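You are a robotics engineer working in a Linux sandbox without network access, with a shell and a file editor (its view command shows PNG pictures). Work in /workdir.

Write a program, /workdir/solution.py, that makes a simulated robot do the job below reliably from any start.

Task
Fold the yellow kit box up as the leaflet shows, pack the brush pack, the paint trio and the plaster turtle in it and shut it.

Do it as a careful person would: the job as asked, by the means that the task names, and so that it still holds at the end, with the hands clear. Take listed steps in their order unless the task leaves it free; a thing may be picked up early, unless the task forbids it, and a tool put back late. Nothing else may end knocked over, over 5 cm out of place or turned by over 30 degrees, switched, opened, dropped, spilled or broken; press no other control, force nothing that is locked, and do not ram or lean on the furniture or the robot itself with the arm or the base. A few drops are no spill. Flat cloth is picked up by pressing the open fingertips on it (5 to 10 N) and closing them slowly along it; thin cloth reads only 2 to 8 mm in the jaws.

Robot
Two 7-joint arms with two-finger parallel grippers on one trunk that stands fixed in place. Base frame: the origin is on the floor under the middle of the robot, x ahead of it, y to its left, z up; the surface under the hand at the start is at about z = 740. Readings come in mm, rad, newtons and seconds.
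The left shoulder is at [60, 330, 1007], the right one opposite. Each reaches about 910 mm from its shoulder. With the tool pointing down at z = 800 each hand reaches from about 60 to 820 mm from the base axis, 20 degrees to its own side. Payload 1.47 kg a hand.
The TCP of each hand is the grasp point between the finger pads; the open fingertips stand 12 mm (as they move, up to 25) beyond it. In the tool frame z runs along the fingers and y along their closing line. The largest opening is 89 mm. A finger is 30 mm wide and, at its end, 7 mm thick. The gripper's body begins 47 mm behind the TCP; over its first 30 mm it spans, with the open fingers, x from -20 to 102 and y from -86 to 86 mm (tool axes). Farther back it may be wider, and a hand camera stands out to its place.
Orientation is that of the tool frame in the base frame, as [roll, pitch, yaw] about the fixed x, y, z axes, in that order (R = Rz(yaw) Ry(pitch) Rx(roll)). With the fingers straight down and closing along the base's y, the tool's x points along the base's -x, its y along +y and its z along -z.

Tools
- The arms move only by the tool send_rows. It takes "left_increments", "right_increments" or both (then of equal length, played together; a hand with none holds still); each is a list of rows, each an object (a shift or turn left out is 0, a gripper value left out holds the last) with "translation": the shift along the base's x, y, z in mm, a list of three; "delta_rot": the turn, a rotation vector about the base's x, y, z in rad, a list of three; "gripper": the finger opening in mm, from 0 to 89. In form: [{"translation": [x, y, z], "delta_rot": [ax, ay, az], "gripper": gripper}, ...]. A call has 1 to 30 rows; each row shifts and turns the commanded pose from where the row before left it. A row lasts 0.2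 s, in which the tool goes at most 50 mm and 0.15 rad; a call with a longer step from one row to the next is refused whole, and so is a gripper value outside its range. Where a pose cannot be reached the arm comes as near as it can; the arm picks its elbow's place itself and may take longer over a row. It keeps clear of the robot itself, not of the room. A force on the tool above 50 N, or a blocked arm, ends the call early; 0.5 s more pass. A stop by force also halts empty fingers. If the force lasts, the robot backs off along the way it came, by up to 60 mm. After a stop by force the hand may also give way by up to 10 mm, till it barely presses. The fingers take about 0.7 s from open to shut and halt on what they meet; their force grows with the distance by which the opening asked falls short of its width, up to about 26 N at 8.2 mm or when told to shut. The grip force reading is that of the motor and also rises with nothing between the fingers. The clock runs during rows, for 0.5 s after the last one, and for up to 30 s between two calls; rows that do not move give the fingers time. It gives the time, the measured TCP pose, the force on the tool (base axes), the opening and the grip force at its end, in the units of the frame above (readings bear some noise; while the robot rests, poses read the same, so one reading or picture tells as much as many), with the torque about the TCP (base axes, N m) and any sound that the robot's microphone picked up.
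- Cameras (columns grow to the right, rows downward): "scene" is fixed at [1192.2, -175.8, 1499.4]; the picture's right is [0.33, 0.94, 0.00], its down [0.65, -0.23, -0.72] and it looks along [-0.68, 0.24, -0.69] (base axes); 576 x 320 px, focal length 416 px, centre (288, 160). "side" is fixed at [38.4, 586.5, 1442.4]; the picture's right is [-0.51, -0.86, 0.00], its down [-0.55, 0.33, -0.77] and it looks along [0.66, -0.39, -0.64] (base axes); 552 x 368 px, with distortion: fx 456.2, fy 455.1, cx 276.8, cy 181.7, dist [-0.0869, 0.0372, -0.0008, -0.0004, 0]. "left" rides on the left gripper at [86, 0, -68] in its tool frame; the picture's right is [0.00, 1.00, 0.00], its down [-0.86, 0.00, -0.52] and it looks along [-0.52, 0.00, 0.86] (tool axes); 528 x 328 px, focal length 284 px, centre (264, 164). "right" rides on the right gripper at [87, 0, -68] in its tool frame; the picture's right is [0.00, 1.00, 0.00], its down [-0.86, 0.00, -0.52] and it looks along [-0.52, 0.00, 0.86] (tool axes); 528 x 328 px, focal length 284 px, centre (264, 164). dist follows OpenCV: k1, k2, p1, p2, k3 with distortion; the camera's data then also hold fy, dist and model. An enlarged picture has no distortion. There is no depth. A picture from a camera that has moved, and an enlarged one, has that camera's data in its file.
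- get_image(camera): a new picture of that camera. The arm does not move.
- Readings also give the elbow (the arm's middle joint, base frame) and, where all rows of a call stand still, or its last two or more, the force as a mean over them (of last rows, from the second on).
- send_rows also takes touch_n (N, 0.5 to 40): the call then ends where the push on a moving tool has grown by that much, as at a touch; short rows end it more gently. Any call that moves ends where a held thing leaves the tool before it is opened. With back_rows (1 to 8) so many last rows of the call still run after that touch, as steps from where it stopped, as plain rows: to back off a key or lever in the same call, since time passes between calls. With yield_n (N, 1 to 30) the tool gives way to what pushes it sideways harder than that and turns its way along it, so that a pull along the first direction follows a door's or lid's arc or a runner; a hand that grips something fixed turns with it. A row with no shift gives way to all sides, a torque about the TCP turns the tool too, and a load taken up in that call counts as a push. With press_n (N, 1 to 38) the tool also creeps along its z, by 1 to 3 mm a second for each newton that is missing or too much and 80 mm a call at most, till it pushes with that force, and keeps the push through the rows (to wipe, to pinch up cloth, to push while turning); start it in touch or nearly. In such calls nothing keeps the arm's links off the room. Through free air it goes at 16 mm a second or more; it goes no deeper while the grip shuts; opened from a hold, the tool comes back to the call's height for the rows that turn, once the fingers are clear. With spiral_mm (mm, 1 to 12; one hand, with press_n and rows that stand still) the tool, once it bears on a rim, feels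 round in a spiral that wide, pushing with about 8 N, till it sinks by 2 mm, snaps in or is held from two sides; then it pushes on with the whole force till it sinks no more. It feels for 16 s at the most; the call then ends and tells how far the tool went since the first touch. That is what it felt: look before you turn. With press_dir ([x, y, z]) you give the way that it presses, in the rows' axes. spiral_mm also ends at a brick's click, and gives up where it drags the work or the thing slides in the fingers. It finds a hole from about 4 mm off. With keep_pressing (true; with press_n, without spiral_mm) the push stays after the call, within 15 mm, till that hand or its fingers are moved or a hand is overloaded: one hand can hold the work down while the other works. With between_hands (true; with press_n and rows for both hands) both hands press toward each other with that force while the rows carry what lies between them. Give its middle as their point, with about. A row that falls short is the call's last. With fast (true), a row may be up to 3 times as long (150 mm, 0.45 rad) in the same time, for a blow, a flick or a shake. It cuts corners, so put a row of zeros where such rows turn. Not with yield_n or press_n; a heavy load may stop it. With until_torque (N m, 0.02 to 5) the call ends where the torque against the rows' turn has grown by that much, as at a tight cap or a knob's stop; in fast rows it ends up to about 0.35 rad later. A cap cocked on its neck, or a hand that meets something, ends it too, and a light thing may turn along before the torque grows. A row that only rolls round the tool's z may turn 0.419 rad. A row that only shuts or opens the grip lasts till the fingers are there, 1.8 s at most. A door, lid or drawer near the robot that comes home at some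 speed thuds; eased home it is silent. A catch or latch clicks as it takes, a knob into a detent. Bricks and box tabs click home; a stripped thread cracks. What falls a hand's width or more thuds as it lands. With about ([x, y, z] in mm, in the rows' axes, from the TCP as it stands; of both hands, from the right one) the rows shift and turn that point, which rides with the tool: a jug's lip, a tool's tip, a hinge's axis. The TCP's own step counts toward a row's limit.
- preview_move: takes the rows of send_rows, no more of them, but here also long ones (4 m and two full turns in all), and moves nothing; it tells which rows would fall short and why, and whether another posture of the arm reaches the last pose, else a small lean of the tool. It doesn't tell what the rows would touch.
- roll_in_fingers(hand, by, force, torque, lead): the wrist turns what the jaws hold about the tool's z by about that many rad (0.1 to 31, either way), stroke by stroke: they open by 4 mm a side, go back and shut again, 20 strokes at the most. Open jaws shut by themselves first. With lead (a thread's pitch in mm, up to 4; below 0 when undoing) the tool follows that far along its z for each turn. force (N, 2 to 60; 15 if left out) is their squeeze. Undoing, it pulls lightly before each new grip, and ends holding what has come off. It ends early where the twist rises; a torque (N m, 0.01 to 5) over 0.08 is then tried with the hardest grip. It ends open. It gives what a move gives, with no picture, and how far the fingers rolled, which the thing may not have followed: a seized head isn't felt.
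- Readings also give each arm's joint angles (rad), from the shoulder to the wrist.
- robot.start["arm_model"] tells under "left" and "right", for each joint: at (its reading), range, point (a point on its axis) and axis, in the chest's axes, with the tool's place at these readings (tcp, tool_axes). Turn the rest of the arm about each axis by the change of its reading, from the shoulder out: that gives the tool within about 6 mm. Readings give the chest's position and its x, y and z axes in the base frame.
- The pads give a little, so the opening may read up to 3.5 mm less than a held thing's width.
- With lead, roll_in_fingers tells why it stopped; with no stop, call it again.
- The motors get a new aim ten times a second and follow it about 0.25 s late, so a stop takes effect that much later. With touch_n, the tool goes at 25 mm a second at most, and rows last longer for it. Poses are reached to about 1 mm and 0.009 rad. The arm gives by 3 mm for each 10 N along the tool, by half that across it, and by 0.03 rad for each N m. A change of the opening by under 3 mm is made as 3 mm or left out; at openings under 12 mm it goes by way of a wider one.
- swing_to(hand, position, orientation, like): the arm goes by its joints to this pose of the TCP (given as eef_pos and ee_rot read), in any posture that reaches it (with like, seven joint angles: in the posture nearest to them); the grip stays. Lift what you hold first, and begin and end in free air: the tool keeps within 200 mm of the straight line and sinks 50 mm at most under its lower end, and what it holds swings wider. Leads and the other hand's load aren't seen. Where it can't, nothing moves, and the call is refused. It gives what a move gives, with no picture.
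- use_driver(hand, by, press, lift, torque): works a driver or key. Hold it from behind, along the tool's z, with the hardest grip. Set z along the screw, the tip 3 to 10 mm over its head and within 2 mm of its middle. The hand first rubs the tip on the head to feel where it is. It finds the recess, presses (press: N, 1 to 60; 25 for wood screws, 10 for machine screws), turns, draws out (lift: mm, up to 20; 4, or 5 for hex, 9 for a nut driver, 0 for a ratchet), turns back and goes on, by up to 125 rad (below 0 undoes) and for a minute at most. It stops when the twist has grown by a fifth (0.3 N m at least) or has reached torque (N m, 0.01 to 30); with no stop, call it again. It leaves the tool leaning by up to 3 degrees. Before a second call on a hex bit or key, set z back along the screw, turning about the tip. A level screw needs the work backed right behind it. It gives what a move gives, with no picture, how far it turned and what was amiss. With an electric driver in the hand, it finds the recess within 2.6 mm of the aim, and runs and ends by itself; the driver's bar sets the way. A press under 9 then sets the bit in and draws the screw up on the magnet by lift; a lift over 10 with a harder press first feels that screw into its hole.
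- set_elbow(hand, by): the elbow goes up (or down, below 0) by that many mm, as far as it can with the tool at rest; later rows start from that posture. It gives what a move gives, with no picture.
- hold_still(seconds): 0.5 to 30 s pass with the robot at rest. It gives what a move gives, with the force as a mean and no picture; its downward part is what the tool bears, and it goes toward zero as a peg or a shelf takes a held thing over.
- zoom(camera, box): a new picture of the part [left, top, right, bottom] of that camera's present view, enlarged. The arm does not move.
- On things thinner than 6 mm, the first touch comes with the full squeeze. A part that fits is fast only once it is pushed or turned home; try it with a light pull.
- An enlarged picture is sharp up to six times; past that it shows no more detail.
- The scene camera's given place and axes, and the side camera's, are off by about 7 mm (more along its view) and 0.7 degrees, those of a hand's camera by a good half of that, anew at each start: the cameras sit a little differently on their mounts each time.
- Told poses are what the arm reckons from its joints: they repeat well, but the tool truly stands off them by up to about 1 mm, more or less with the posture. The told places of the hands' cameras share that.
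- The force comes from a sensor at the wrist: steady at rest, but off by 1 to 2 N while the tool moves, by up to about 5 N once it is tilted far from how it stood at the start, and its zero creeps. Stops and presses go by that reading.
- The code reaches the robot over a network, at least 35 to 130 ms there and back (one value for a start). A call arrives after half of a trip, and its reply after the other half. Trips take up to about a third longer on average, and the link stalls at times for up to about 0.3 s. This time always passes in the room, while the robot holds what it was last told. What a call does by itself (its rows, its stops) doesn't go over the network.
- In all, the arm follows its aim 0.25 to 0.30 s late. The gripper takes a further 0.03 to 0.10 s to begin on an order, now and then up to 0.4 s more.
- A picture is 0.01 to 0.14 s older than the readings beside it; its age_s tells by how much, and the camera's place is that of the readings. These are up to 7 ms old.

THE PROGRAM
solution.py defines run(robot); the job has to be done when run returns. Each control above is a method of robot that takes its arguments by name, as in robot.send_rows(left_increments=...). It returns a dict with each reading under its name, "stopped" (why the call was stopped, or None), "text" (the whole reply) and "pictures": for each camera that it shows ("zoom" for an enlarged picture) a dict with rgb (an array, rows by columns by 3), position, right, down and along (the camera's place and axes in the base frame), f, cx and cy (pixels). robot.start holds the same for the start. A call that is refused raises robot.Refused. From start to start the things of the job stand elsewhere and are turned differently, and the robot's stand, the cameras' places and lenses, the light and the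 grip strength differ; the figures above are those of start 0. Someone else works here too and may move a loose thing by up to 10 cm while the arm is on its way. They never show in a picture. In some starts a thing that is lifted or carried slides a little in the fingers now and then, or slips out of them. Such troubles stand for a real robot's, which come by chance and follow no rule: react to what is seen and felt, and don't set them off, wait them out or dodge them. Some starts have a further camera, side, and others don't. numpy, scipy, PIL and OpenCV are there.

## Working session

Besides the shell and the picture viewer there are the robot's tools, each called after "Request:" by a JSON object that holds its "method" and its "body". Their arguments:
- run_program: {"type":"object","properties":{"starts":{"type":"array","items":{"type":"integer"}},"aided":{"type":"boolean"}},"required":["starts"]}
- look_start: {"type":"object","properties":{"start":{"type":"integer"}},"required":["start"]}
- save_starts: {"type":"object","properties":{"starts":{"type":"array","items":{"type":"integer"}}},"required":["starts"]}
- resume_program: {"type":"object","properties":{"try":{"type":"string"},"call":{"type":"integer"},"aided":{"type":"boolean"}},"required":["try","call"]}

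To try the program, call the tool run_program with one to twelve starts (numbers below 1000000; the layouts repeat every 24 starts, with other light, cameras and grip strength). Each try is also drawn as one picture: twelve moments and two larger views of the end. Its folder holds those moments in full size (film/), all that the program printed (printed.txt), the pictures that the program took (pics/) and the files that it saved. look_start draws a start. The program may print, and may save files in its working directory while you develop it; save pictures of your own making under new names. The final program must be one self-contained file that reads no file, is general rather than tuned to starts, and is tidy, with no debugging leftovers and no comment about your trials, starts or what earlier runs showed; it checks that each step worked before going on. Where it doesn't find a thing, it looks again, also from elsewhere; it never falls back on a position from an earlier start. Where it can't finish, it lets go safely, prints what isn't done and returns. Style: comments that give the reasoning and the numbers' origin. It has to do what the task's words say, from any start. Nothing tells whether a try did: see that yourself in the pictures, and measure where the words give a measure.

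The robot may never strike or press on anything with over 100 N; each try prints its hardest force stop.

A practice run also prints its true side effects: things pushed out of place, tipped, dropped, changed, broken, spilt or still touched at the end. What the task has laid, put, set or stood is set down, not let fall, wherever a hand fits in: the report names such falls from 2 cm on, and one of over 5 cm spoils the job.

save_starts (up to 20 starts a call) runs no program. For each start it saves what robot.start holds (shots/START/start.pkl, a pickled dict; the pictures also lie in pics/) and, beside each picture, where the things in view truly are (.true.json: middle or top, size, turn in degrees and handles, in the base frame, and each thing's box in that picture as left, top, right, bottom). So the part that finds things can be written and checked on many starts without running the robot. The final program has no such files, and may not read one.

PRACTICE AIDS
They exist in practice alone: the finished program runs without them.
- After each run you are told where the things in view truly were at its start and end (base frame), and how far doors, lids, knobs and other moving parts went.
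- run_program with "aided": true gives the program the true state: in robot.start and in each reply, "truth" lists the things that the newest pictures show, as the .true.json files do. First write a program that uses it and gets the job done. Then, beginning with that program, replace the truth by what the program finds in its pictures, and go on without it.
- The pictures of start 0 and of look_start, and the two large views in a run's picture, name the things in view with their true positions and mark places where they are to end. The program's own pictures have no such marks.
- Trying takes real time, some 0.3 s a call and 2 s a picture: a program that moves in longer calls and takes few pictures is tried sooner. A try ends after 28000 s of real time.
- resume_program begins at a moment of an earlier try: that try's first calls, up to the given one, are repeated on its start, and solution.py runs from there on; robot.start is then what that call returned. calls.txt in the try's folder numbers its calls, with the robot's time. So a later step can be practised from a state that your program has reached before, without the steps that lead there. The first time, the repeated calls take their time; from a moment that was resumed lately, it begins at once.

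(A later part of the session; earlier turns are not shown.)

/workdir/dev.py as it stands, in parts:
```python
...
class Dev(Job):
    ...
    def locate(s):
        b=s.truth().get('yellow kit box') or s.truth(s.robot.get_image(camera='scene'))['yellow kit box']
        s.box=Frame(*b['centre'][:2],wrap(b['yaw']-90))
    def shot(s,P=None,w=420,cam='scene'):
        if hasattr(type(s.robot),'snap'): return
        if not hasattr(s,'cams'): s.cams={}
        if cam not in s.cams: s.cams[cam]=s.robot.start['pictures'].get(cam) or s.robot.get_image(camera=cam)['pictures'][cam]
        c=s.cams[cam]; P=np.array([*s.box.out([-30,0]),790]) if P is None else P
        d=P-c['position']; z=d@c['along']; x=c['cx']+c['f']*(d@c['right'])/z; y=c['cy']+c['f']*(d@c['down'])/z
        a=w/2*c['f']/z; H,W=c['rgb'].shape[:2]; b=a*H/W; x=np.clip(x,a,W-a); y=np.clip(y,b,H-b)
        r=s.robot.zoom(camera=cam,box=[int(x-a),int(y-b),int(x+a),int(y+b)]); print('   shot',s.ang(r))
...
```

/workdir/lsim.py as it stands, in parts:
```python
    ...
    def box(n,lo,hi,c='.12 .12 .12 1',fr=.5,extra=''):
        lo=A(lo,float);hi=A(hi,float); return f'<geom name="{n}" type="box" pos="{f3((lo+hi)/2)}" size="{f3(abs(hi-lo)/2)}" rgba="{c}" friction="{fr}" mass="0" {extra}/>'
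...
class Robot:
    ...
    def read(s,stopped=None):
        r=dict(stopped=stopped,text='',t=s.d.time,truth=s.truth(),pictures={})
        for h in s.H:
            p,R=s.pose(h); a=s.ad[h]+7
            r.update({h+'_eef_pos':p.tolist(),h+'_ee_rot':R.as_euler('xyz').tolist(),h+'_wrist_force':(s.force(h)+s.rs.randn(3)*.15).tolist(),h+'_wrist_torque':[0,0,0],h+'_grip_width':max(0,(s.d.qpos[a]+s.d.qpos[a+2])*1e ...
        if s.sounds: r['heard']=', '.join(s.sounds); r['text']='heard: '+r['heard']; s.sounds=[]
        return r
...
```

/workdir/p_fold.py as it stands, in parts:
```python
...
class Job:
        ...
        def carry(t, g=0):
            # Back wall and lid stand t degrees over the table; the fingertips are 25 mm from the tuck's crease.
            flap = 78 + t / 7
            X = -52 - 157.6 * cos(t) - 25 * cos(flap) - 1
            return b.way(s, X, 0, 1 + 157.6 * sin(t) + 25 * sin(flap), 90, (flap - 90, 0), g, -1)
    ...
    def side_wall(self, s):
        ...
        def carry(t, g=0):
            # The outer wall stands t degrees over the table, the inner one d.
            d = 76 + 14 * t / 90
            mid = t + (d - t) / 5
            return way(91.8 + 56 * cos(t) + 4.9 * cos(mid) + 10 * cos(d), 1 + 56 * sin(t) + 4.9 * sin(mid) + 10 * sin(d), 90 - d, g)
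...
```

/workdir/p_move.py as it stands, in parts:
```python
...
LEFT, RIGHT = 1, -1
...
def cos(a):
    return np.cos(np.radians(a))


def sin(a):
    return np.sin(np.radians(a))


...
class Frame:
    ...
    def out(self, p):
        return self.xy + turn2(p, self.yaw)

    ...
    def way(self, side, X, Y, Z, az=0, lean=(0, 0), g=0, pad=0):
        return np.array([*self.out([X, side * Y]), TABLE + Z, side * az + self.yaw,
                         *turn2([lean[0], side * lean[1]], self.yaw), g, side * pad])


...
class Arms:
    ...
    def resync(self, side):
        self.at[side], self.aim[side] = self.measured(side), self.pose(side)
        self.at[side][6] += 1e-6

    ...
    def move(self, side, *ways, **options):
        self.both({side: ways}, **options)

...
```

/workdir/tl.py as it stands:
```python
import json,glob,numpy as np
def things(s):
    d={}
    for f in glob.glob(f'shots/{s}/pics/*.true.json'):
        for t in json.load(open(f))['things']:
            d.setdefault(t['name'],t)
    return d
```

```bash
cd /workdir; ls; wc -l p_*.py dev.py e12.py; cat p_move.py
```

```text
__pycache__
dev.py
e1.py
e10.py
e11.py
e12.py
e13.py
e14.py
e15.py
e2.py
e3.py
e4.py
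e5.py
e6.py
e7.py
e8.py
e9.py
film.py
lib.py
lr.py
lsim.py
lsim_old.py
mk.sh
ortho.py
p_fold.py
p_fold_old.py
p_move.py
pics
runs
sheet.py
shots
solution.py
start0
t1.py
t2.py
tl.py
v
  283 p_fold.py
  186 p_fold_old.py
  168 p_move.py
   32 dev.py
   25 e12.py
  694 total
import re

import numpy as np
import cv2
from scipy.spatial.transform import Rotation as Rot

LEFT, RIGHT = 1, -1
NAME = {LEFT: 'left', RIGHT: 'right'}
TABLE = 740.0
CARD = 1.8


class Trouble(Exception):
    """A step could not be done."""


def cos(a):
    return np.cos(np.radians(a))


def sin(a):
    return np.sin(np.radians(a))


def wrap(a):
    return (a + 180) % 360 - 180


def turn2(v, a):
    v = np.asarray(v, float)
    return v @ np.array([[cos(a), sin(a)], [-sin(a), cos(a)]])


def fingertip(g):
    """How far the fingertips stand beyond the TCP: they ride on 55 mm links."""
    return np.sqrt(55 ** 2 - (g / 2 - 9) ** 2) - 29.8


def attitude(az, lean):
    return Rot.from_rotvec(np.radians([-lean[1], lean[0], 0])) * Rot.from_euler('xz', [180, az], degrees=True)


def tcp_of(w):
    """A way point is [x, y, z, az, lean x, lean y, opening, pad]."""
    R = attitude(w[3], w[4:6])
    return w[:3] - R.apply([0, w[7] * w[6] / 2, fingertip(w[6])]), R


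class Frame:
    def __init__(self, x=0., y=0., yaw=0.):
        self.xy, self.yaw = np.array([x, y], float), float(yaw)

    def out(self, p):
        return self.xy + turn2(p, self.yaw)

    def into(self, p):
        return turn2(np.asarray(p, float) - self.xy, -self.yaw)

    def way(self, side, X, Y, Z, az=0, lean=(0, 0), g=0, pad=0):
        return np.array([*self.out([X, side * Y]), TABLE + Z, side * az + self.yaw,
                         *turn2([lean[0], side * lean[1]], self.yaw), g, side * pad])


ROOM = Frame()


class Arms:
    def __init__(self, robot):
        self.robot, self.now = robot, robot.start
        self.at, self.aim, self.heard = {}, {}, ''
        for side in NAME:
            self.at[side] = np.array([0, 0, 0, side * 45, 0, 0, self.read(side, 'grip_width'), 0.])
            self.resync(side)

    def read(self, side, what):
        return np.asarray(self.now[f'{NAME[side]}_{what}'], float)

    def pose(self, side):
        return self.read(side, 'eef_pos'), Rot.from_euler('xyz', self.read(side, 'ee_rot'))

    def measured(self, side):
        p, R = self.pose(side)
        w = self.at[side].copy()
        up = -R.apply([0, 0, 1])
        w[4:6] = up[:2] * np.degrees(np.arccos(np.clip(up[2], -1, 1))) / max(np.hypot(*up[:2]), 1e-9)
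        x = (Rot.from_rotvec(np.radians([w[5], -w[4], 0])) * R).apply([1, 0, 0])
        w[3] += wrap(np.degrees(np.arctan2(x[1], x[0])) - w[3])
        w[:3] = p + R.apply([0, w[7] * w[6] / 2, fingertip(w[6])])
        return w

    def resync(self, side):
        self.at[side], self.aim[side] = self.measured(side), self.pose(side)
        self.at[side][6] += 1e-6

    def go(self, paths, step=45, turn=8, carrying=False, **options):
        tracks = {s: [] for s in paths}
        for i in range(max(len(p) for p in paths.values())):
            legs = {s: (tracks[s][-1] if tracks[s] else self.at[s], p[min(i, len(p) - 1)]) for s, p in paths.items()}
            n = 1
            while True:
                cut = {s: np.linspace(a, b, n + 1) for s, (a, b) in legs.items()}
                if all(self.short(c, step, turn) for c in cut.values()):
                    break
                n += 1
            for s in paths:
                tracks[s] += list(cut[s][1:])
        done, count = 0, len(next(iter(tracks.values())))
        while done < count:
            rows = {NAME[s] + '_increments': [self.row(s, w) for w in track[done:done + 30]] for s, track in tracks.items()}
            self.now = self.robot.send_rows(**rows, **options)
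            self.heard += self.now.get('heard', '')
            self.short_of = [f'{k}: {v}' for k, v in self.now.items() if 'reach' in k]
            stop = self.now['stopped'] or ''
            if stop or self.short_of:
                for s in NAME if stop else paths:
                    self.resync(s)
                if carrying or 'held thing' not in stop:
                    return False
                # Card that slides off the fingers counts as a lost load: go on with the row that was broken off.
                done += max(int(re.search(r'row (\d+)', stop).group(1)) - 1, 1)
                print('resume', done)
                return done >= count or self.go({s: track[done:] for s, track in tracks.items()}, step + 1, turn + .2, **options)
            done += 30
        return True

    def row(self, side, w):
        p, R = tcp_of(w)
        row = {'translation': (p - self.aim[side][0]).tolist(), 'delta_rot': (R * self.aim[side][1].inv()).as_rotvec().tolist()}
        if w[6] != self.at[side][6]:
            row['gripper'] = round(float(w[6]), 2)
        self.at[side], self.aim[side] = w, (p, R)
        return row

    @staticmethod
    def short(ways, step, turn):
        poses = [tcp_of(w) for w in ways]
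        return np.abs(ways[1, 3:6] - ways[0, 3:6]).max() < 30 and all(
            np.linalg.norm(q[0] - p[0]) <= step and np.degrees((q[1] * p[1].inv()).magnitude()) <= turn
            for p, q in zip(poses, poses[1:]))

    def swing(self, side, way):
        p, R = tcp_of(way)
        self.now = self.robot.swing_to(hand=NAME[side], position=p.tolist(), orientation=R.as_euler('xyz').tolist(),
                                       like=[0, -0.2, 0, 1.9, 0, 1.3, 0])
        self.at[side], self.aim[side] = np.r_[way[:6], self.at[side][6:]], (p, R)
        self.at[side][:3] = p + R.apply([0, 0, fingertip(self.at[side][6])])

    def move(self, side, *ways, **options):
        self.both({side: ways}, **options)

    def both(self, paths, **options):
        if not self.go(paths, **options):
            raise Trouble(f'a move was cut short ({self.now["stopped"] or self.short_of})')

    def raised(self, side, dz=0, z=None, g=None):
        w = self.at[side].copy()
        w[2] = w[2] + dz if z is None else TABLE + z
        if g is not None:
            w[6] = g
        return w

    def grip(self, side, g):
        """Work the fingers with the TCP at rest."""
        self.now = self.robot.send_rows(**{NAME[side] + '_increments': [{'gripper': float(g)}]})
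        w, (p, R) = self.at[side].copy(), self.aim[side]
        w[6] = g
        w[:3] = p + R.apply([0, w[7] * g / 2, fingertip(g)])
        self.at[side] = w
```

```bash
cd /workdir; cat p_fold.py; cat dev.py; cat e12.py; cat e15.py; cat mk.sh
```

```text
UP = np.eye(8)[2]
SHOULDER = {s: np.array([60., s * 330]) for s in NAME}
TILT = 18
MIDDLE = np.array([-42., 0.])
SPOTS = [((0, 125), (0, -125)), ((78, 110), (-162, -103)), ((78, -110), (-162, 103)), ((82, 0), (-232, 0))]


class Job:
    def __init__(self, robot):
        self.robot, self.arms = robot, Arms(robot)
        self.box = None
        self.work_x = 510
        self.test = True

    def note(self, *a):
        pass

    def rest(self, side, z=230):
        return ROOM.way(side, 430, 380, z, 0, (0, 20), 0)

    def hold(self, s, X=0, Y=130, lean=48, via=60, force=26):
        """Pin the blank to the table with the shut fingers, till `unhold`."""
        a, b = self.arms, self.box
        way = b.way(s, X, Y, CARD + 6.5 * sin(lean), 0, (0, lean))
        a.move(s, b.way(s, X, Y + 30, via, 0, (0, lean)), way + 9 * UP)
        self.press(s, way, force)

    def hold_inside(self, s):
        a = self.arms
        way = self.box.way(s, 8, 50, CARD + 15 * sin(14), 90, (4, 14))
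        a.move(s, self.box.way(s, 20, 110, 110, 90, (4, 14)), self.box.way(s, 12, 55, 75, 90, (4, 14)), way + 9 * UP)
        self.press(s, way, 26)

    def leave_inside(self, s):
        self.unhold(s)
        self.arms.move(s, self.box.way(s, 12, 55, 80, 90, (4, 14)), self.box.way(s, 30, 170, 120, 60, (0, 25)))

    def press(self, s, way, force):
        a = self.arms
        # The arm gives way outward as it presses; aiming back toward the shoulder keeps the push upright.
        out = way[:2] - SHOULDER[s]
        push = np.r_[-.36 * out / np.linalg.norm(out), -1]
        a.move(s, way, way + np.r_[force / 4 * push, np.zeros(5)], step=9)
        a.now = self.robot.send_rows(**{NAME[s] + '_increments': [{}] * 4}, press_n=force, keep_pressing=True,
                                     press_dir=(push / np.linalg.norm(push)).tolist())
        self.note('hold', a.read(s, 'wrist_force'), a.measured(s)[:3] - way[:3])

    def unhold(self, s):
        a = self.arms
        a.now = self.robot.send_rows(**{NAME[s] + '_increments': [{'translation': [0, 0, 12]}] * 2})
        a.resync(s)

    def stroke(self, goal):
        """Slide and turn the flat blank toward `goal`, with a fingertip of each hand on it."""
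        a, b = self.arms, self.box
        want = wrap(goal.yaw - b.yaw)
        best = None
        for pair in SPOTS + [p[::-1] for p in SPOTS]:
            d = b.out(pair[0]) - b.out(pair[1])
            axis = wrap(np.degrees(np.arctan2(d[1], d[0])) - 90)
            turn = np.clip(axis + want, -55, 55) - axis
            score = abs(want - turn) + .05 * max(abs(axis), abs(axis + turn))
            if abs(axis) <= 55 and (best is None or score < best[0]):
                best = score, pair, turn
        _, pair, turn = best
        m0, m1 = b.out(MIDDLE), goal.out(MIDDLE)
        if abs(want - turn) > 1:
            m1 = m1 - [45, 0]
        frames = [Frame(*(m0 + t * (m1 - m0) - turn2(MIDDLE, b.yaw + t * turn)), b.yaw + t * turn) for t in np.linspace(0, 1, 9)]
        ways = {}
        for s, spot in zip((LEFT, RIGHT), pair):
            line = np.array([f.out(spot) for f in frames])
            far = np.linalg.norm(line - [60, s * 330], axis=1).max()
            lean = np.array([-np.clip((far - 600) / 7, 0, 25), s * 15])
            low = CARD + 13 * sin(-lean[0]) + 6.5 * sin(15)
            ways[s] = [np.array([*p, TABLE + low - 4.5, 0, *lean, 0, 0]) for p in line]
        up = np.array([0, 0, 1, 0, 0, 0, 0, 0])
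        a.both({s: [w[0] + 110 * up, w[0] + 14 * up] for s, w in ways.items()})
        a.both({s: w[:1] for s, w in ways.items()}, step=9)
        self.note('press', a.read(LEFT, 'wrist_force'), a.read(RIGHT, 'wrist_force'), pair, turn)
        a.both({s: w[1:] for s, w in ways.items()}, step=11)
        a.both({s: [w[-1] + 12 * up, w[-1] + 110 * up] for s, w in ways.items()})
        self.box = frames[-1]
        self.note('stroke', self.box.xy, self.box.yaw)

    def pry(self, s, way, L):
        """Lift the free edge of a flat flap of length L by friction, till its crease keeps it off the table.

        way(r, z, lean, tilt) places the middle of a pad's lower edge, r from the crease and z over the table.
        """
        a = self.arms

        def corner(r, z):
            return way(r, z + 14.7 * sin(TILT), 4, TILT)
        origin = corner(0, 0)[:3]
        outward = corner(1, 0)[:3] - origin
        away = origin[:2] - SHOULDER[s]
        rise = 2.2 * outward[:2] @ away / np.linalg.norm(away)
        a.move(s, corner(L + 6, 90), corner(L + 6, 10))
        a.resync(s)
        a.move(s, corner(L + 6, -1.5), step=8)
        low = a.measured(s)[2] - origin[2]
        self.note('down', low, a.read(s, 'wrist_force'))
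        a.move(s, corner(L + 1, low - 2), corner(L - 5.5, low - 2 - rise), step=4)
        off = np.clip((a.measured(s)[:3] - origin) @ outward - L, -2.5, 2.5)
        self.note('at edge', off, a.read(s, 'wrist_force'))
        arc = [(t, L - 6.5 + t / 26) for t in (0, 0, 2, 4, 6, 9, 12, 15, 19, 24, 30, 38, 48, 58)]
        a.move(s, *[corner(off + r * cos(t), r * sin(t) + low - rise - 1.5 * (t == 0)) for t, r in arc])
        self.note('lifting', a.read(s, 'wrist_force'))
        a.move(s, corner(L * cos(50) + 8, L * sin(58) + 4), corner(L + 10, 34))

    def stand(self, s, way, L, depth):
        """Push a pried flap up to 78 degrees, with the pad behind it `depth` mm below its edge."""
        arc = [way(L + 8, 4, 4)]
        for t in (12, 20, 30, 40, 50, 60, 70, 78):
            h = 7 + (depth - 7) * np.clip((t - 30) / 48, 0, 1)
            lean = min(4 + t / 4, 12)
            arc.append(way((L - 1.5) * cos(t) - h * sin(lean) + sin(t), 1 + L * sin(t) - h * cos(lean), lean))
        self.arms.move(s, *arc)
        self.note('stood', self.arms.read(s, 'wrist_force'))

    def wait(self, seconds):
        self.arms.now = self.robot.hold_still(seconds=seconds)
        self.arms.heard += self.arms.now.get('heard', '')

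    def overbend(self, s, way):
        """Hold a long wall at 154 degrees, whatever the arm gives; way(t) puts the fingertip on the wall at t degrees."""
        a, t = self.arms, 154
        along = way(155)[:3] - way(154)[:3]
        for _ in range(3):
            a.move(s, way(t), step=6)
            missing = (way(153)[:3] - a.measured(s)[:3]) @ along / (along @ along)
            self.note('over', missing, a.read(s, 'wrist_force'))
            if missing < 1.5:
                break
            t += min(missing, 3)
        self.wait(5)
        self.note('overbent', a.read(s, 'wrist_force'))

    def back_wall(self):
        a, b, s = self.arms, self.box, RIGHT

        def tuck(r, z, lean, tilt=0):
            return b.way(s, -209.6 - r, 0, z, 90, (-lean, tilt), 60, -1)
        self.hold(LEFT, -135, 30, 40, 100, 28)
        self.pry(s, tuck, 50.3)
        self.stand(s, tuck, 50.3, 25)

        def carry(t, g=0):
            # Back wall and lid stand t degrees over the table; the fingertips are 25 mm from the tuck's crease.
            flap = 78 + t / 7
            X = -52 - 157.6 * cos(t) - 25 * cos(flap) - 1
            return b.way(s, X, 0, 1 + 157.6 * sin(t) + 25 * sin(flap), 90, (flap - 90, 0), g, -1)
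        a.move(s, *[carry(0, g) for g in (45, 30, 15, 0, 0, 0)])
        self.note('pinched', a.read(s, 'wrist_force'), a.read(s, 'grip_width'))
        self.unhold(LEFT)
        a.move(LEFT, b.way(LEFT, -110, 170, 50, 0, (0, 45)))
        self.box = b = Frame(self.work_x, 0, 0)
        a.both({s: [carry(8)], LEFT: [b.way(LEFT, 15, 170, 50, 0, (0, 45))]}, step=25)
        self.hold(LEFT, 15, via=30)
        self.note('pulled', a.read(s, 'wrist_force'))
        a.move(s, *[carry(t) for t in range(16, 121, 8)])
        self.wait(4)
        self.note('taut', a.read(s, 'wrist_force'))
        a.move(s, *[carry(t) for t in range(110, 69, -8)], carry(68, 40) * [1, 1, 1, 1, 1, 1, 1, 0], carry(68, 40) + 40 * UP)
        self.note('let go', a.read(s, 'wrist_force'))
        a.move(s, a.raised(s, z=225))

    def pry_front(self):
        a, b, s = self.arms, self.box, RIGHT
        self.unhold(LEFT)
        self.hold(LEFT, 5, 35, 48, 70, 28)
        a.move(s, b.way(s, 20, 20, 225, 90, g=50), b.way(s, 100, 20, 150, 90, g=50))
        self.pry(s, lambda r, z, lean, tilt: b.way(s, 52 + r, 9, z, 90, (lean, tilt), 50, 1), 55)
        a.move(s, b.way(s, 90, 40, 150, 45))
        self.unhold(LEFT)
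        a.move(LEFT, b.way(LEFT, 5, 100, 70, 0, (0, 48)))

    def behind(self, s, end, t, r=44):
        # The narrow side of the shut fingers is on the wall's outside, r from its crease, beside the thumb notch.
        return self.box.way(s, end * (67 + r * cos(t)), 30, r * sin(t) - cos(t) - 1.6, 0, (end * np.clip(50 - t / 2, 10, 10 + 12 * (end < 0)), 0))

    def seat(self, s):
        a, b = self.arms, self.box
        a.move(s, b.way(s, 95, 120, 90), self.behind(s, 1, 60, 80), self.behind(s, 1, 60), self.behind(s, 1, 80))
        a.move(s, self.behind(s, 1, 96), step=8)
        self.note('seat front', a.read(s, 'wrist_force'))
        a.move(s, self.behind(s, 1, 70), self.behind(s, 1, 70, 90), b.way(s, 40, 200, 140), b.way(s, -140, 200, 140), self.behind(s, -1, 60, 150), self.behind(s, -1, 75, 142))
        a.move(s, self.behind(s, -1, 97, 142), step=15)
        self.note('seat back', a.read(s, 'wrist_force'))
        a.move(s, self.behind(s, -1, 65, 142), b.way(s, -130, 200, 140), b.way(s, 0, 220, 120))
        self.note('seated')

    def long_walls(self):
        a, b, s = self.arms, self.box, RIGHT

        def push(end, t, r=44):
            return self.behind(s, end, t, r)
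        self.hold(LEFT, 0, 138, via=50)
        a.move(s, push(-1, 90, 240), push(-1, 55, 275), push(-1, 35, 230), push(-1, 38, 170), push(-1, 45, 142))
        self.note('behind', a.read(s, 'wrist_force'))
        a.move(s, *[push(-1, t, 142) for t in range(54, 135, 8)], push(-1, 134, 100), push(-1, 138, 60), push(-1, 140))
        self.overbend(s, lambda t: push(-1, t))
        a.move(s, push(-1, 138, 60), push(-1, 130, 100), *[push(-1, t, 142) for t in range(122, 69, -13)], push(-1, 75, 250))
        self.note('back done', a.read(s, 'wrist_force'))
        a.move(s, b.way(s, 30, 30, 235), b.way(s, 70, 30, 130), push(1, 30, 75), push(1, 5, 62))
        a.move(s, *[push(1, t, r) for t, r in ((8, 52), (20, 48), (35, 45))], *[push(1, t) for t in range(50, 141, 15)], step=15)
        self.overbend(s, lambda t: push(1, t))
        a.move(s, *[push(1, t) for t in range(140, 79, -15)], push(1, 80) + 70 * UP)
        self.note('front done')

    def ears(self, s):
        a, b = self.arms, self.box
        for end in (-1, 1):
            def way(X, Y, back, Z=13):
                return b.way(s, end * X, Y, Z, 0, (end * back, 53))
            a.move(s, way(45, 175, 0, 50), way(100, 165, 14, 20), way(98, 128, 14))
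            arc = [way(68, 131, 14), way(47, 127, 14), way(30, 113, 8), way(11, 95, 0), way(11, 80, 0), way(15, 66, 0), way(26, 57, min(0, 8 * end))]
            a.move(s, *arc, step=15)
            self.note('ear', end, a.read(s, 'wrist_force'))
            self.wait(3)
            a.move(s, *arc[-2:2:-1], way(11, 135, 0, 35))
            self.note('   let go')
        self.note('ears')

    def side_wall(self, s):
        a, b = self.arms, self.box

        def way(Y, Z, lean, g, tilt=5):
            return b.way(s, 8, Y, Z, 0, (tilt, lean), g, -1)

        def flap(r, z, lean, tilt=5):
            return way(151.7 + r, z, lean, 50, tilt)

        def carry(t, g=0):
            # The outer wall stands t degrees over the table, the inner one d.
            d = 76 + 14 * t / 90
            mid = t + (d - t) / 5
            return way(91.8 + 56 * cos(t) + 4.9 * cos(mid) + 10 * cos(d), 1 + 56 * sin(t) + 4.9 * sin(mid) + 10 * sin(d), 90 - d, g)
        self.pry(s, flap, 53.6)
        self.stand(s, flap, 53.6, 42)
        a.move(s, *[carry(0, g) for g in (35, 20, 5, 0, 0, 0)])
        self.note('pinched', a.read(s, 'wrist_force'), a.read(s, 'grip_width'))
        a.move(s, *[carry(t) for t in range(10, 91, 10)])
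        self.note('outer up', a.read(s, 'wrist_force'))
        a.move(s, *[carry(90, g) for g in (15, 30, 45, 60, 75)])
        self.note('open', a.read(s, 'wrist_force'))
        for Y, Z, lean in ((86, 69, 5), (80, 66, 10), (74, 62, 15), (68, 57, 20), (63, 50, 20), (59, 42, 20), (57, 34, 20)):
            a.move(s, way(Y, Z, lean, 75))
            self.note('over', Y, a.read(s, 'wrist_force'))
        self.wait(2)
        a.move(s, way(58, 60, 22, 85), way(75, 85, 26, 85), way(105, 85, 30, 85), way(135, 62, 35, 85), way(148, 40, 35, 85), way(135, 22, 35, 85))
        self.note('behind', a.read(s, 'wrist_force'))
        a.move(s, *[way(90.8 + 46 * cos(t) + sin(t), 1 + 46 * sin(t) - cos(t), 35 + t / 9, 85) for t in (40, 60, 75, 90)], step=15)
        self.note('upright', a.read(s, 'wrist_force'))
        a.move(s, way(91.8, 48, 47, 68), way(91.8, 48, 47, 50), step=15)
        self.note('narrow', a.read(s, 'wrist_force'))
        a.move(s, way(91.8, 46, 22, 42), way(91.8, 39, 5, 34), way(91.8, 29, 0, 26), step=8)
        self.note('rolled', a.read(s, 'wrist_force'))
        a.move(s, *[way(91.8, 26, 0, g) for g in (20, 14)], step=8)

        def palm(Z, g):
            return b.way(s, -26, 91.8, Z, 0, (37, 0), g, -1)
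        a.move(s, palm(30, 14))
        self.note('tilted', a.read(s, 'wrist_force'))
        a.heard = ''
        for deep in (0, 3, 6):
            for Z, g in ((8, 14), (8, 0), (1, 0), (1, 12), (-3, 12)):
                w = palm(Z - deep, g)
                w[:2] -= (22 - Z + deep) * .2 * (w[:2] - SHOULDER[s]) / np.linalg.norm(w[:2] - SHOULDER[s])
                a.move(s, w, w, w, w, step=8)
                self.note('palm', Z, g, a.read(s, 'wrist_force'), a.read(s, 'grip_width'), a.heard)
            if a.heard.count('click') < 2:
                self.wait(3)
            if a.heard.count('click') >= 2:
                break
        a.move(s, palm(28, 12), step=10)
        a.move(s, *[b.way(s, -26, 88.3, 28, 0, (37, 0), 26)] * 2, b.way(s, 5, 88.3, 85, 0, (20, 0), 26))
        self.note('locked', a.heard)




np.set_printoptions(precision=1, suppress=True, linewidth=200)
SH={'left front ear':'LFe','right front ear':'RFe','left back ear':'LBe','right back ear':'RBe','front wall':'F','back wall':'B','left outer wall':'LO','left wall top':'LT','left inner wall':'LI','right outer wall':'RO','right wall top':'RT','right inner wall':'RI','lid':'Lid','left lid wing':'LW','right lid wing':'RW','tuck flap':'Tk'}
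class Dev(Job):
    def truth(s,r=None):
        t=(r or s.arms.now).get('truth') or []
        if isinstance(t,dict): t=t['things']
        return {x['name'].replace('yellow kit box ',''):x for x in t}
    def ang(s,r=None):
        t=s.truth(r); b=t.get('yellow kit box')
        return ' '.join(f"{SH[k]}={t[k]['now']:.0f}" for k in SH if k in t and abs(t[k]['now'])>=1.5)+(f" box={b['centre'][0]:.0f},{b['centre'][1]:.0f},{b['centre'][2]-741:.0f},{wrap(b['yaw']-90):.0f},{b['tilt']}" if b else '')
    def note(s,*a):
        n=s.arms.now; snd=[f'{k}:{v}' for k,v in n.items() if 'sound' in k or 'hear' in k or 'micro' in k]
        print(f"{n['t']:.0f}",*a,'|',s.ang(),*snd)
        if hasattr(type(s.robot),'snap') and getattr(s,'snaps',1): s.robot.snap(str(a[0]))
    def locate(s):
        b=s.truth().get('yellow kit box') or s.truth(s.robot.get_image(camera='scene'))['yellow kit box']
        s.box=Frame(*b['centre'][:2],wrap(b['yaw']-90))
    def shot(s,P=None,w=420,cam='scene'):
        if hasattr(type(s.robot),'snap'): return
        if not hasattr(s,'cams'): s.cams={}
        if cam not in s.cams: s.cams[cam]=s.robot.start['pictures'].get(cam) or s.robot.get_image(camera=cam)['pictures'][cam]
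        c=s.cams[cam]; P=np.array([*s.box.out([-30,0]),790]) if P is None else P
        d=P-c['position']; z=d@c['along']; x=c['cx']+c['f']*(d@c['right'])/z; y=c['cy']+c['f']*(d@c['down'])/z
        a=w/2*c['f']/z; H,W=c['rgb'].shape[:2]; b=a*H/W; x=np.clip(x,a,W-a); y=np.clip(y,b,H-b)
        r=s.robot.zoom(camera=cam,box=[int(x-a),int(y-b),int(x+a),int(y+b)]); print('   shot',s.ang(r))
def run(robot):
    import traceback
    j=Dev(robot)
    try: main(j,j.arms)
    except Exception as e: print('ERR',[f'{f.name}:{f.lineno}' for f in traceback.extract_tb(e.__traceback__)][1:],repr(e))
def main(j,a):
    n0=j.note
    def note(*x):
        n0(*x)
        if x[0] in('back done','locked'): j.shot()
        if x[0]=='stood' and np.linalg.norm(x[1])<.7: raise Trouble('flat')
        if x[0]=='back done' and j.truth().get('back wall',{'now':90})['now']<70: raise Trouble('back')
        if x[0]=='lifting' and np.linalg.norm(x[1][:2])<2 and not hasattr(type(j.robot),'snap'): raise Trouble('pry')
    j.note=note
    j.locate()
    a.move(RIGHT,j.rest(RIGHT))
    j.back_wall(); j.locate(); j.pry_front()
    j.locate()
    j.long_walls(); j.locate()
    j.unhold(LEFT); a.move(LEFT,j.box.way(LEFT,0,170,110,30,(0,30))); j.locate(); j.hold_inside(LEFT)
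    if hasattr(type(j.robot),'snap'): j.robot.save('/tmp/s_ears.pkl')
    j.ears(RIGHT); j.locate()
    j.leave_inside(LEFT); a.move(RIGHT,j.box.way(RIGHT,0,170,110,30,(0,30))); j.locate(); j.hold_inside(RIGHT)
    j.ears(LEFT); j.locate()
    j.seat(LEFT); j.locate()
    if hasattr(type(j.robot),'snap'): j.robot.save('/tmp/s_side.pkl')
    j.side_wall(LEFT)
    j.locate(); j.leave_inside(RIGHT); a.move(LEFT,j.box.way(LEFT,20,110,110,60,(4,14))); j.locate(); j.hold_inside(LEFT); j.locate()
    j.side_wall(RIGHT)
    j.leave_inside(LEFT); a.move(RIGHT,j.rest(RIGHT)); j.note('end'); j.shot()
def main(j,a):
    j.locate()
    if hasattr(type(j.robot),'snap'): j.robot.eye=np.array([330,110,100]); j.robot.at=[0,90,60]; j.robot.f=600
    a.at[LEFT][3]=0; a.resync(LEFT)
    j.side_wall(LEFT)
#!/bin/bash
cat "$@" > /workdir/solution.py; python3 -m py_compile /workdir/solution.py
```

```bash
cd /workdir; tail -40 runs/044_start17/printed.txt; tail -14 runs/044_start17/calls.txt | cut -c1-260
```

```text
68 let go [ 0.1 -0.1  0. ] | B=60 RT=3 Tk=5 box=510,1,0,0,0
73 hold [-3.8  1.4 31.5] [ 0.2 -0.3  0.4] | B=58 Tk=5 box=509,3,0,1,0
79 down 1.177574255663103 [-0.3 -0.5  2.9] | B=58 box=509,3,0,1,0
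80 at edge -0.4167468076203704 [6.  0.1 1.1] | B=58 box=509,3,0,1,0
84 lifting [ 5.4 -0.3  2.7] | F=54 B=58 box=509,3,0,0,0
92 hold [-3.6 -0.7 29.6] [-0.7 -0.  -0.2] | F=23 B=57 RT=-2 RI=2 box=505,5,0,1,0
96 behind [ 0.1 -0.3  0.3] | B=57 RT=-2 RI=2 Tk=5 box=505,5,0,1,0
101 over 6.304609397173282 [-5.7 -2.7  9.4] | LBe=-8 RBe=-9 B=147 RT=-2 RI=2 box=505,5,0,1,0
102 over 2.7068286910867734 [-5.8 -3.7 11.5] | LBe=-15 RBe=-16 B=150 RT=-2 RI=2 box=505,5,0,1,0
102 over 0.8906151142538792 [-5.8 -4.  11.7] | LBe=-22 RBe=-22 B=152 RT=-2 RI=2 box=505,5,0,1,0
108 overbent [-1.6 -1.7  5.9] | LBe=-39 RBe=-39 B=156 RT=-2 RI=2 box=505,5,0,1,0
111 back done [ 0.  -0.1  0.3] | RBe=-16 F=23 B=92 RI=2 Tk=4 box=505,5,0,1,0
   shot RBe=-16 F=23 B=92 RI=2 Tk=4 box=505,5,0,1,0
118 over 7.751954620615911 [ 3.  -1.4  6.9] | LFe=-6 RFe=-8 RBe=-16 F=146 B=92 box=505,5,0,1,0
119 over 5.157096121889756 [ 2.6 -1.3  8.3] | LFe=-12 RFe=-12 RBe=-16 F=148 B=92 box=505,5,0,1,0
120 over 3.209115683540688 [ 1.8 -2.9 10.8] | LFe=-17 RFe=-17 RBe=-16 F=150 B=92 box=505,5,0,1,0
125 overbent [ 1.6 -1.4  7. ] | LFe=-28 RFe=-28 RBe=-16 F=154 B=92 box=505,5,0,1,0
127 front done | LFe=-11 RFe=-11 RBe=-16 F=90 Tk=4 box=505,5,0,1,0
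135 hold [-6.   1.9 29.9] [ 0.3 -0.3  0.3] | LFe=-11 RFe=-11 RBe=-16 F=90 B=91 Tk=4 box=504,7,0,2,0
142 ear -1 [ 0.1  0.2 -0.6] | LFe=-11 RFe=-11 LBe=157 RBe=-16 F=90 B=82 box=504,7,0,1,0
147    let go | LFe=-11 RFe=-11 LBe=90 RBe=-16 F=90 B=82 box=504,7,0,1,0
152 ear 1 [-0.8 -0.3 -0.2] | LFe=162 RFe=-11 LBe=90 RBe=-16 F=85 B=82 box=505,7,0,1,0
158    let go | LFe=92 RFe=-11 LBe=90 RBe=-16 F=84 B=82 box=505,7,0,1,0
158 ears | LFe=92 RFe=-11 LBe=90 RBe=-16 F=84 B=82 box=505,7,0,1,0
168 hold [-4.8 -0.2 28.2] [-0.1 -0.3  0.2] | LFe=92 RFe=-11 LBe=90 F=84 B=82 box=503,8,0,2,0
175 ear -1 [0.4 0.4 0. ] | LFe=92 RFe=-11 LBe=90 RBe=160 F=84 B=81 box=503,8,0,2,0
180    let go | LFe=92 RFe=-11 LBe=90 RBe=92 F=84 B=81 box=503,8,0,2,0
186 ear 1 [-0.5  0.1  0.3] | LFe=92 RFe=158 LBe=90 RBe=92 F=84 B=81 box=503,8,0,2,0
192    let go | LFe=92 RFe=90 LBe=90 RBe=78 F=84 B=80 box=503,8,0,2,0
192 ears | LFe=92 RFe=90 LBe=90 RBe=78 F=84 B=80 box=503,8,0,2,0
196 seat front [ 4.9 -0.1  0.1] | LFe=92 RFe=90 LBe=90 RBe=78 F=92 B=80 box=503,9,0,2,0
202 seat back [-0.8 -0.3 -0.1] | LFe=92 LBe=90 F=90 B=92 Lid=9 LW=-3 Tk=4 box=503,9,0,2,0
205 seated | LFe=92 RFe=90 LBe=90 F=90 B=91 box=503,9,0,2,0
208 down 1.0473140117395587 [-0.6  0.6  3.2] | LFe=92 RFe=90 LBe=90 RBe=78 F=90 B=91 box=503,9,0,2,0
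210 at edge 0.273167969077484 [-1.   8.2  2.8] | LFe=92 RFe=90 LBe=90 RBe=78 F=90 B=91 box=503,8,0,2,0
213 lifting [-0.9  5.7  6.8] | LFe=92 RFe=90 LBe=90 RBe=78 F=90 B=91 RT=8 RI=47 box=503,8,0,2,0
217 stood [0.  1.1 0.4] | LFe=92 RFe=90 LBe=90 RBe=78 F=90 B=90 RO=9 RT=13 RI=50 box=503,8,0,2,0
218 pinched [ 1.5 -5.3 -0.1] 2.0 | LFe=92 RFe=90 LBe=90 RBe=78 F=90 B=90 RO=9 RT=12 RI=54 box=503,8,0,3,0
221 outer up [ 1.6  0.8 -4.4] | LFe=92 RFe=90 LBe=90 RBe=89 F=90 B=84 LO=3 RO=85 RT=-4 RI=6 box=503,8,4,3,3
ERR ['main:505', 'side_wall:416', 'move:149', 'both:153'] Trouble('a move was cut short (stopped in row 2 (right hand): the force on the tool passed its limit at 50 N (the readings are from after the stop); the commanded pose is now the measured one)')
96 194.9 s send_rows
97 195.9 s send_rows
98 200.8 s send_rows
99 202.2 s send_rows
100 205.4 s send_rows
101 207.1 s send_rows
102 208.1 s send_rows
103 209.5 s send_rows
104 212.9 s send_rows
105 213.9 s send_rows
106 216.7 s send_rows
107 218.5 s send_rows
108 220.9 s send_rows
109 221.7 s send_rows
```

View /workdir/start0/pics/000_scene.png

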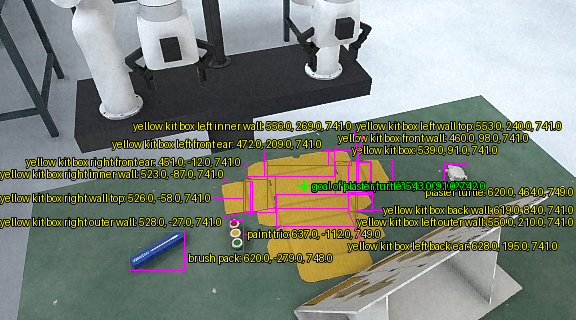

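```bash
cd /workdir; sed -i 's/ noslip_iterations="4"//' lsim.py
python3 - <<'E'
s=open('p_fold.py').read()
s=s.replace("""            return way(91.8 + 56 * cos(t) + 4.9 * cos(mid) + 10 * cos(d), 1 + 56 * sin(t) + 4.9 * sin(mid) + 10 * sin(d), 90 - d, g)""",
"""            return way(91.8 + 56 * cos(t) + 4.9 * cos(mid), 1 + 56 * sin(t) + 4.9 * sin(mid), 90 - d, g)""")
s=s.replace("a.move(s, *[carry(0, g) for g in (35, 20, 5, 0, 0, 0)])\n        self.note('pinched', a.read(s, 'wrist_force'), a.read(s, 'grip_width'))\n        a.move(s, *[carry(t) for t in range(10, 91, 10)])",
"a.move(s, *[carry(10, g) for g in (35, 20, 5, 0, 0, 0)])\n        self.note('pinched', a.read(s, 'wrist_force'), a.read(s, 'grip_width'))\n        a.move(s, *[carry(t) for t in range(20, 91, 10)])")
open('p_fold.py','w').write(s)
E
cat > e15.py <<'E'
def main(j,a):
    n0=j.note
    def note(*x):
        n0(*x,'H',a.read(RIGHT,'wrist_force'))
        if x[0] in('open','behind','upright','narrow','rolled','locked'): j.shot(np.array([*j.box.out([0,70]),790]),300)
    j.note=note
    j.locate()
    if hasattr(type(j.robot),'snap'): j.robot.eye=np.array([330,110,100]); j.robot.at=[0,90,60]; j.robot.f=600
    a.at[LEFT][3]=0; a.resync(LEFT)
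    j.side_wall(LEFT)
E
./mk.sh p_move.py p_fold.py dev.py e15.py
```

```text
(no output)
```

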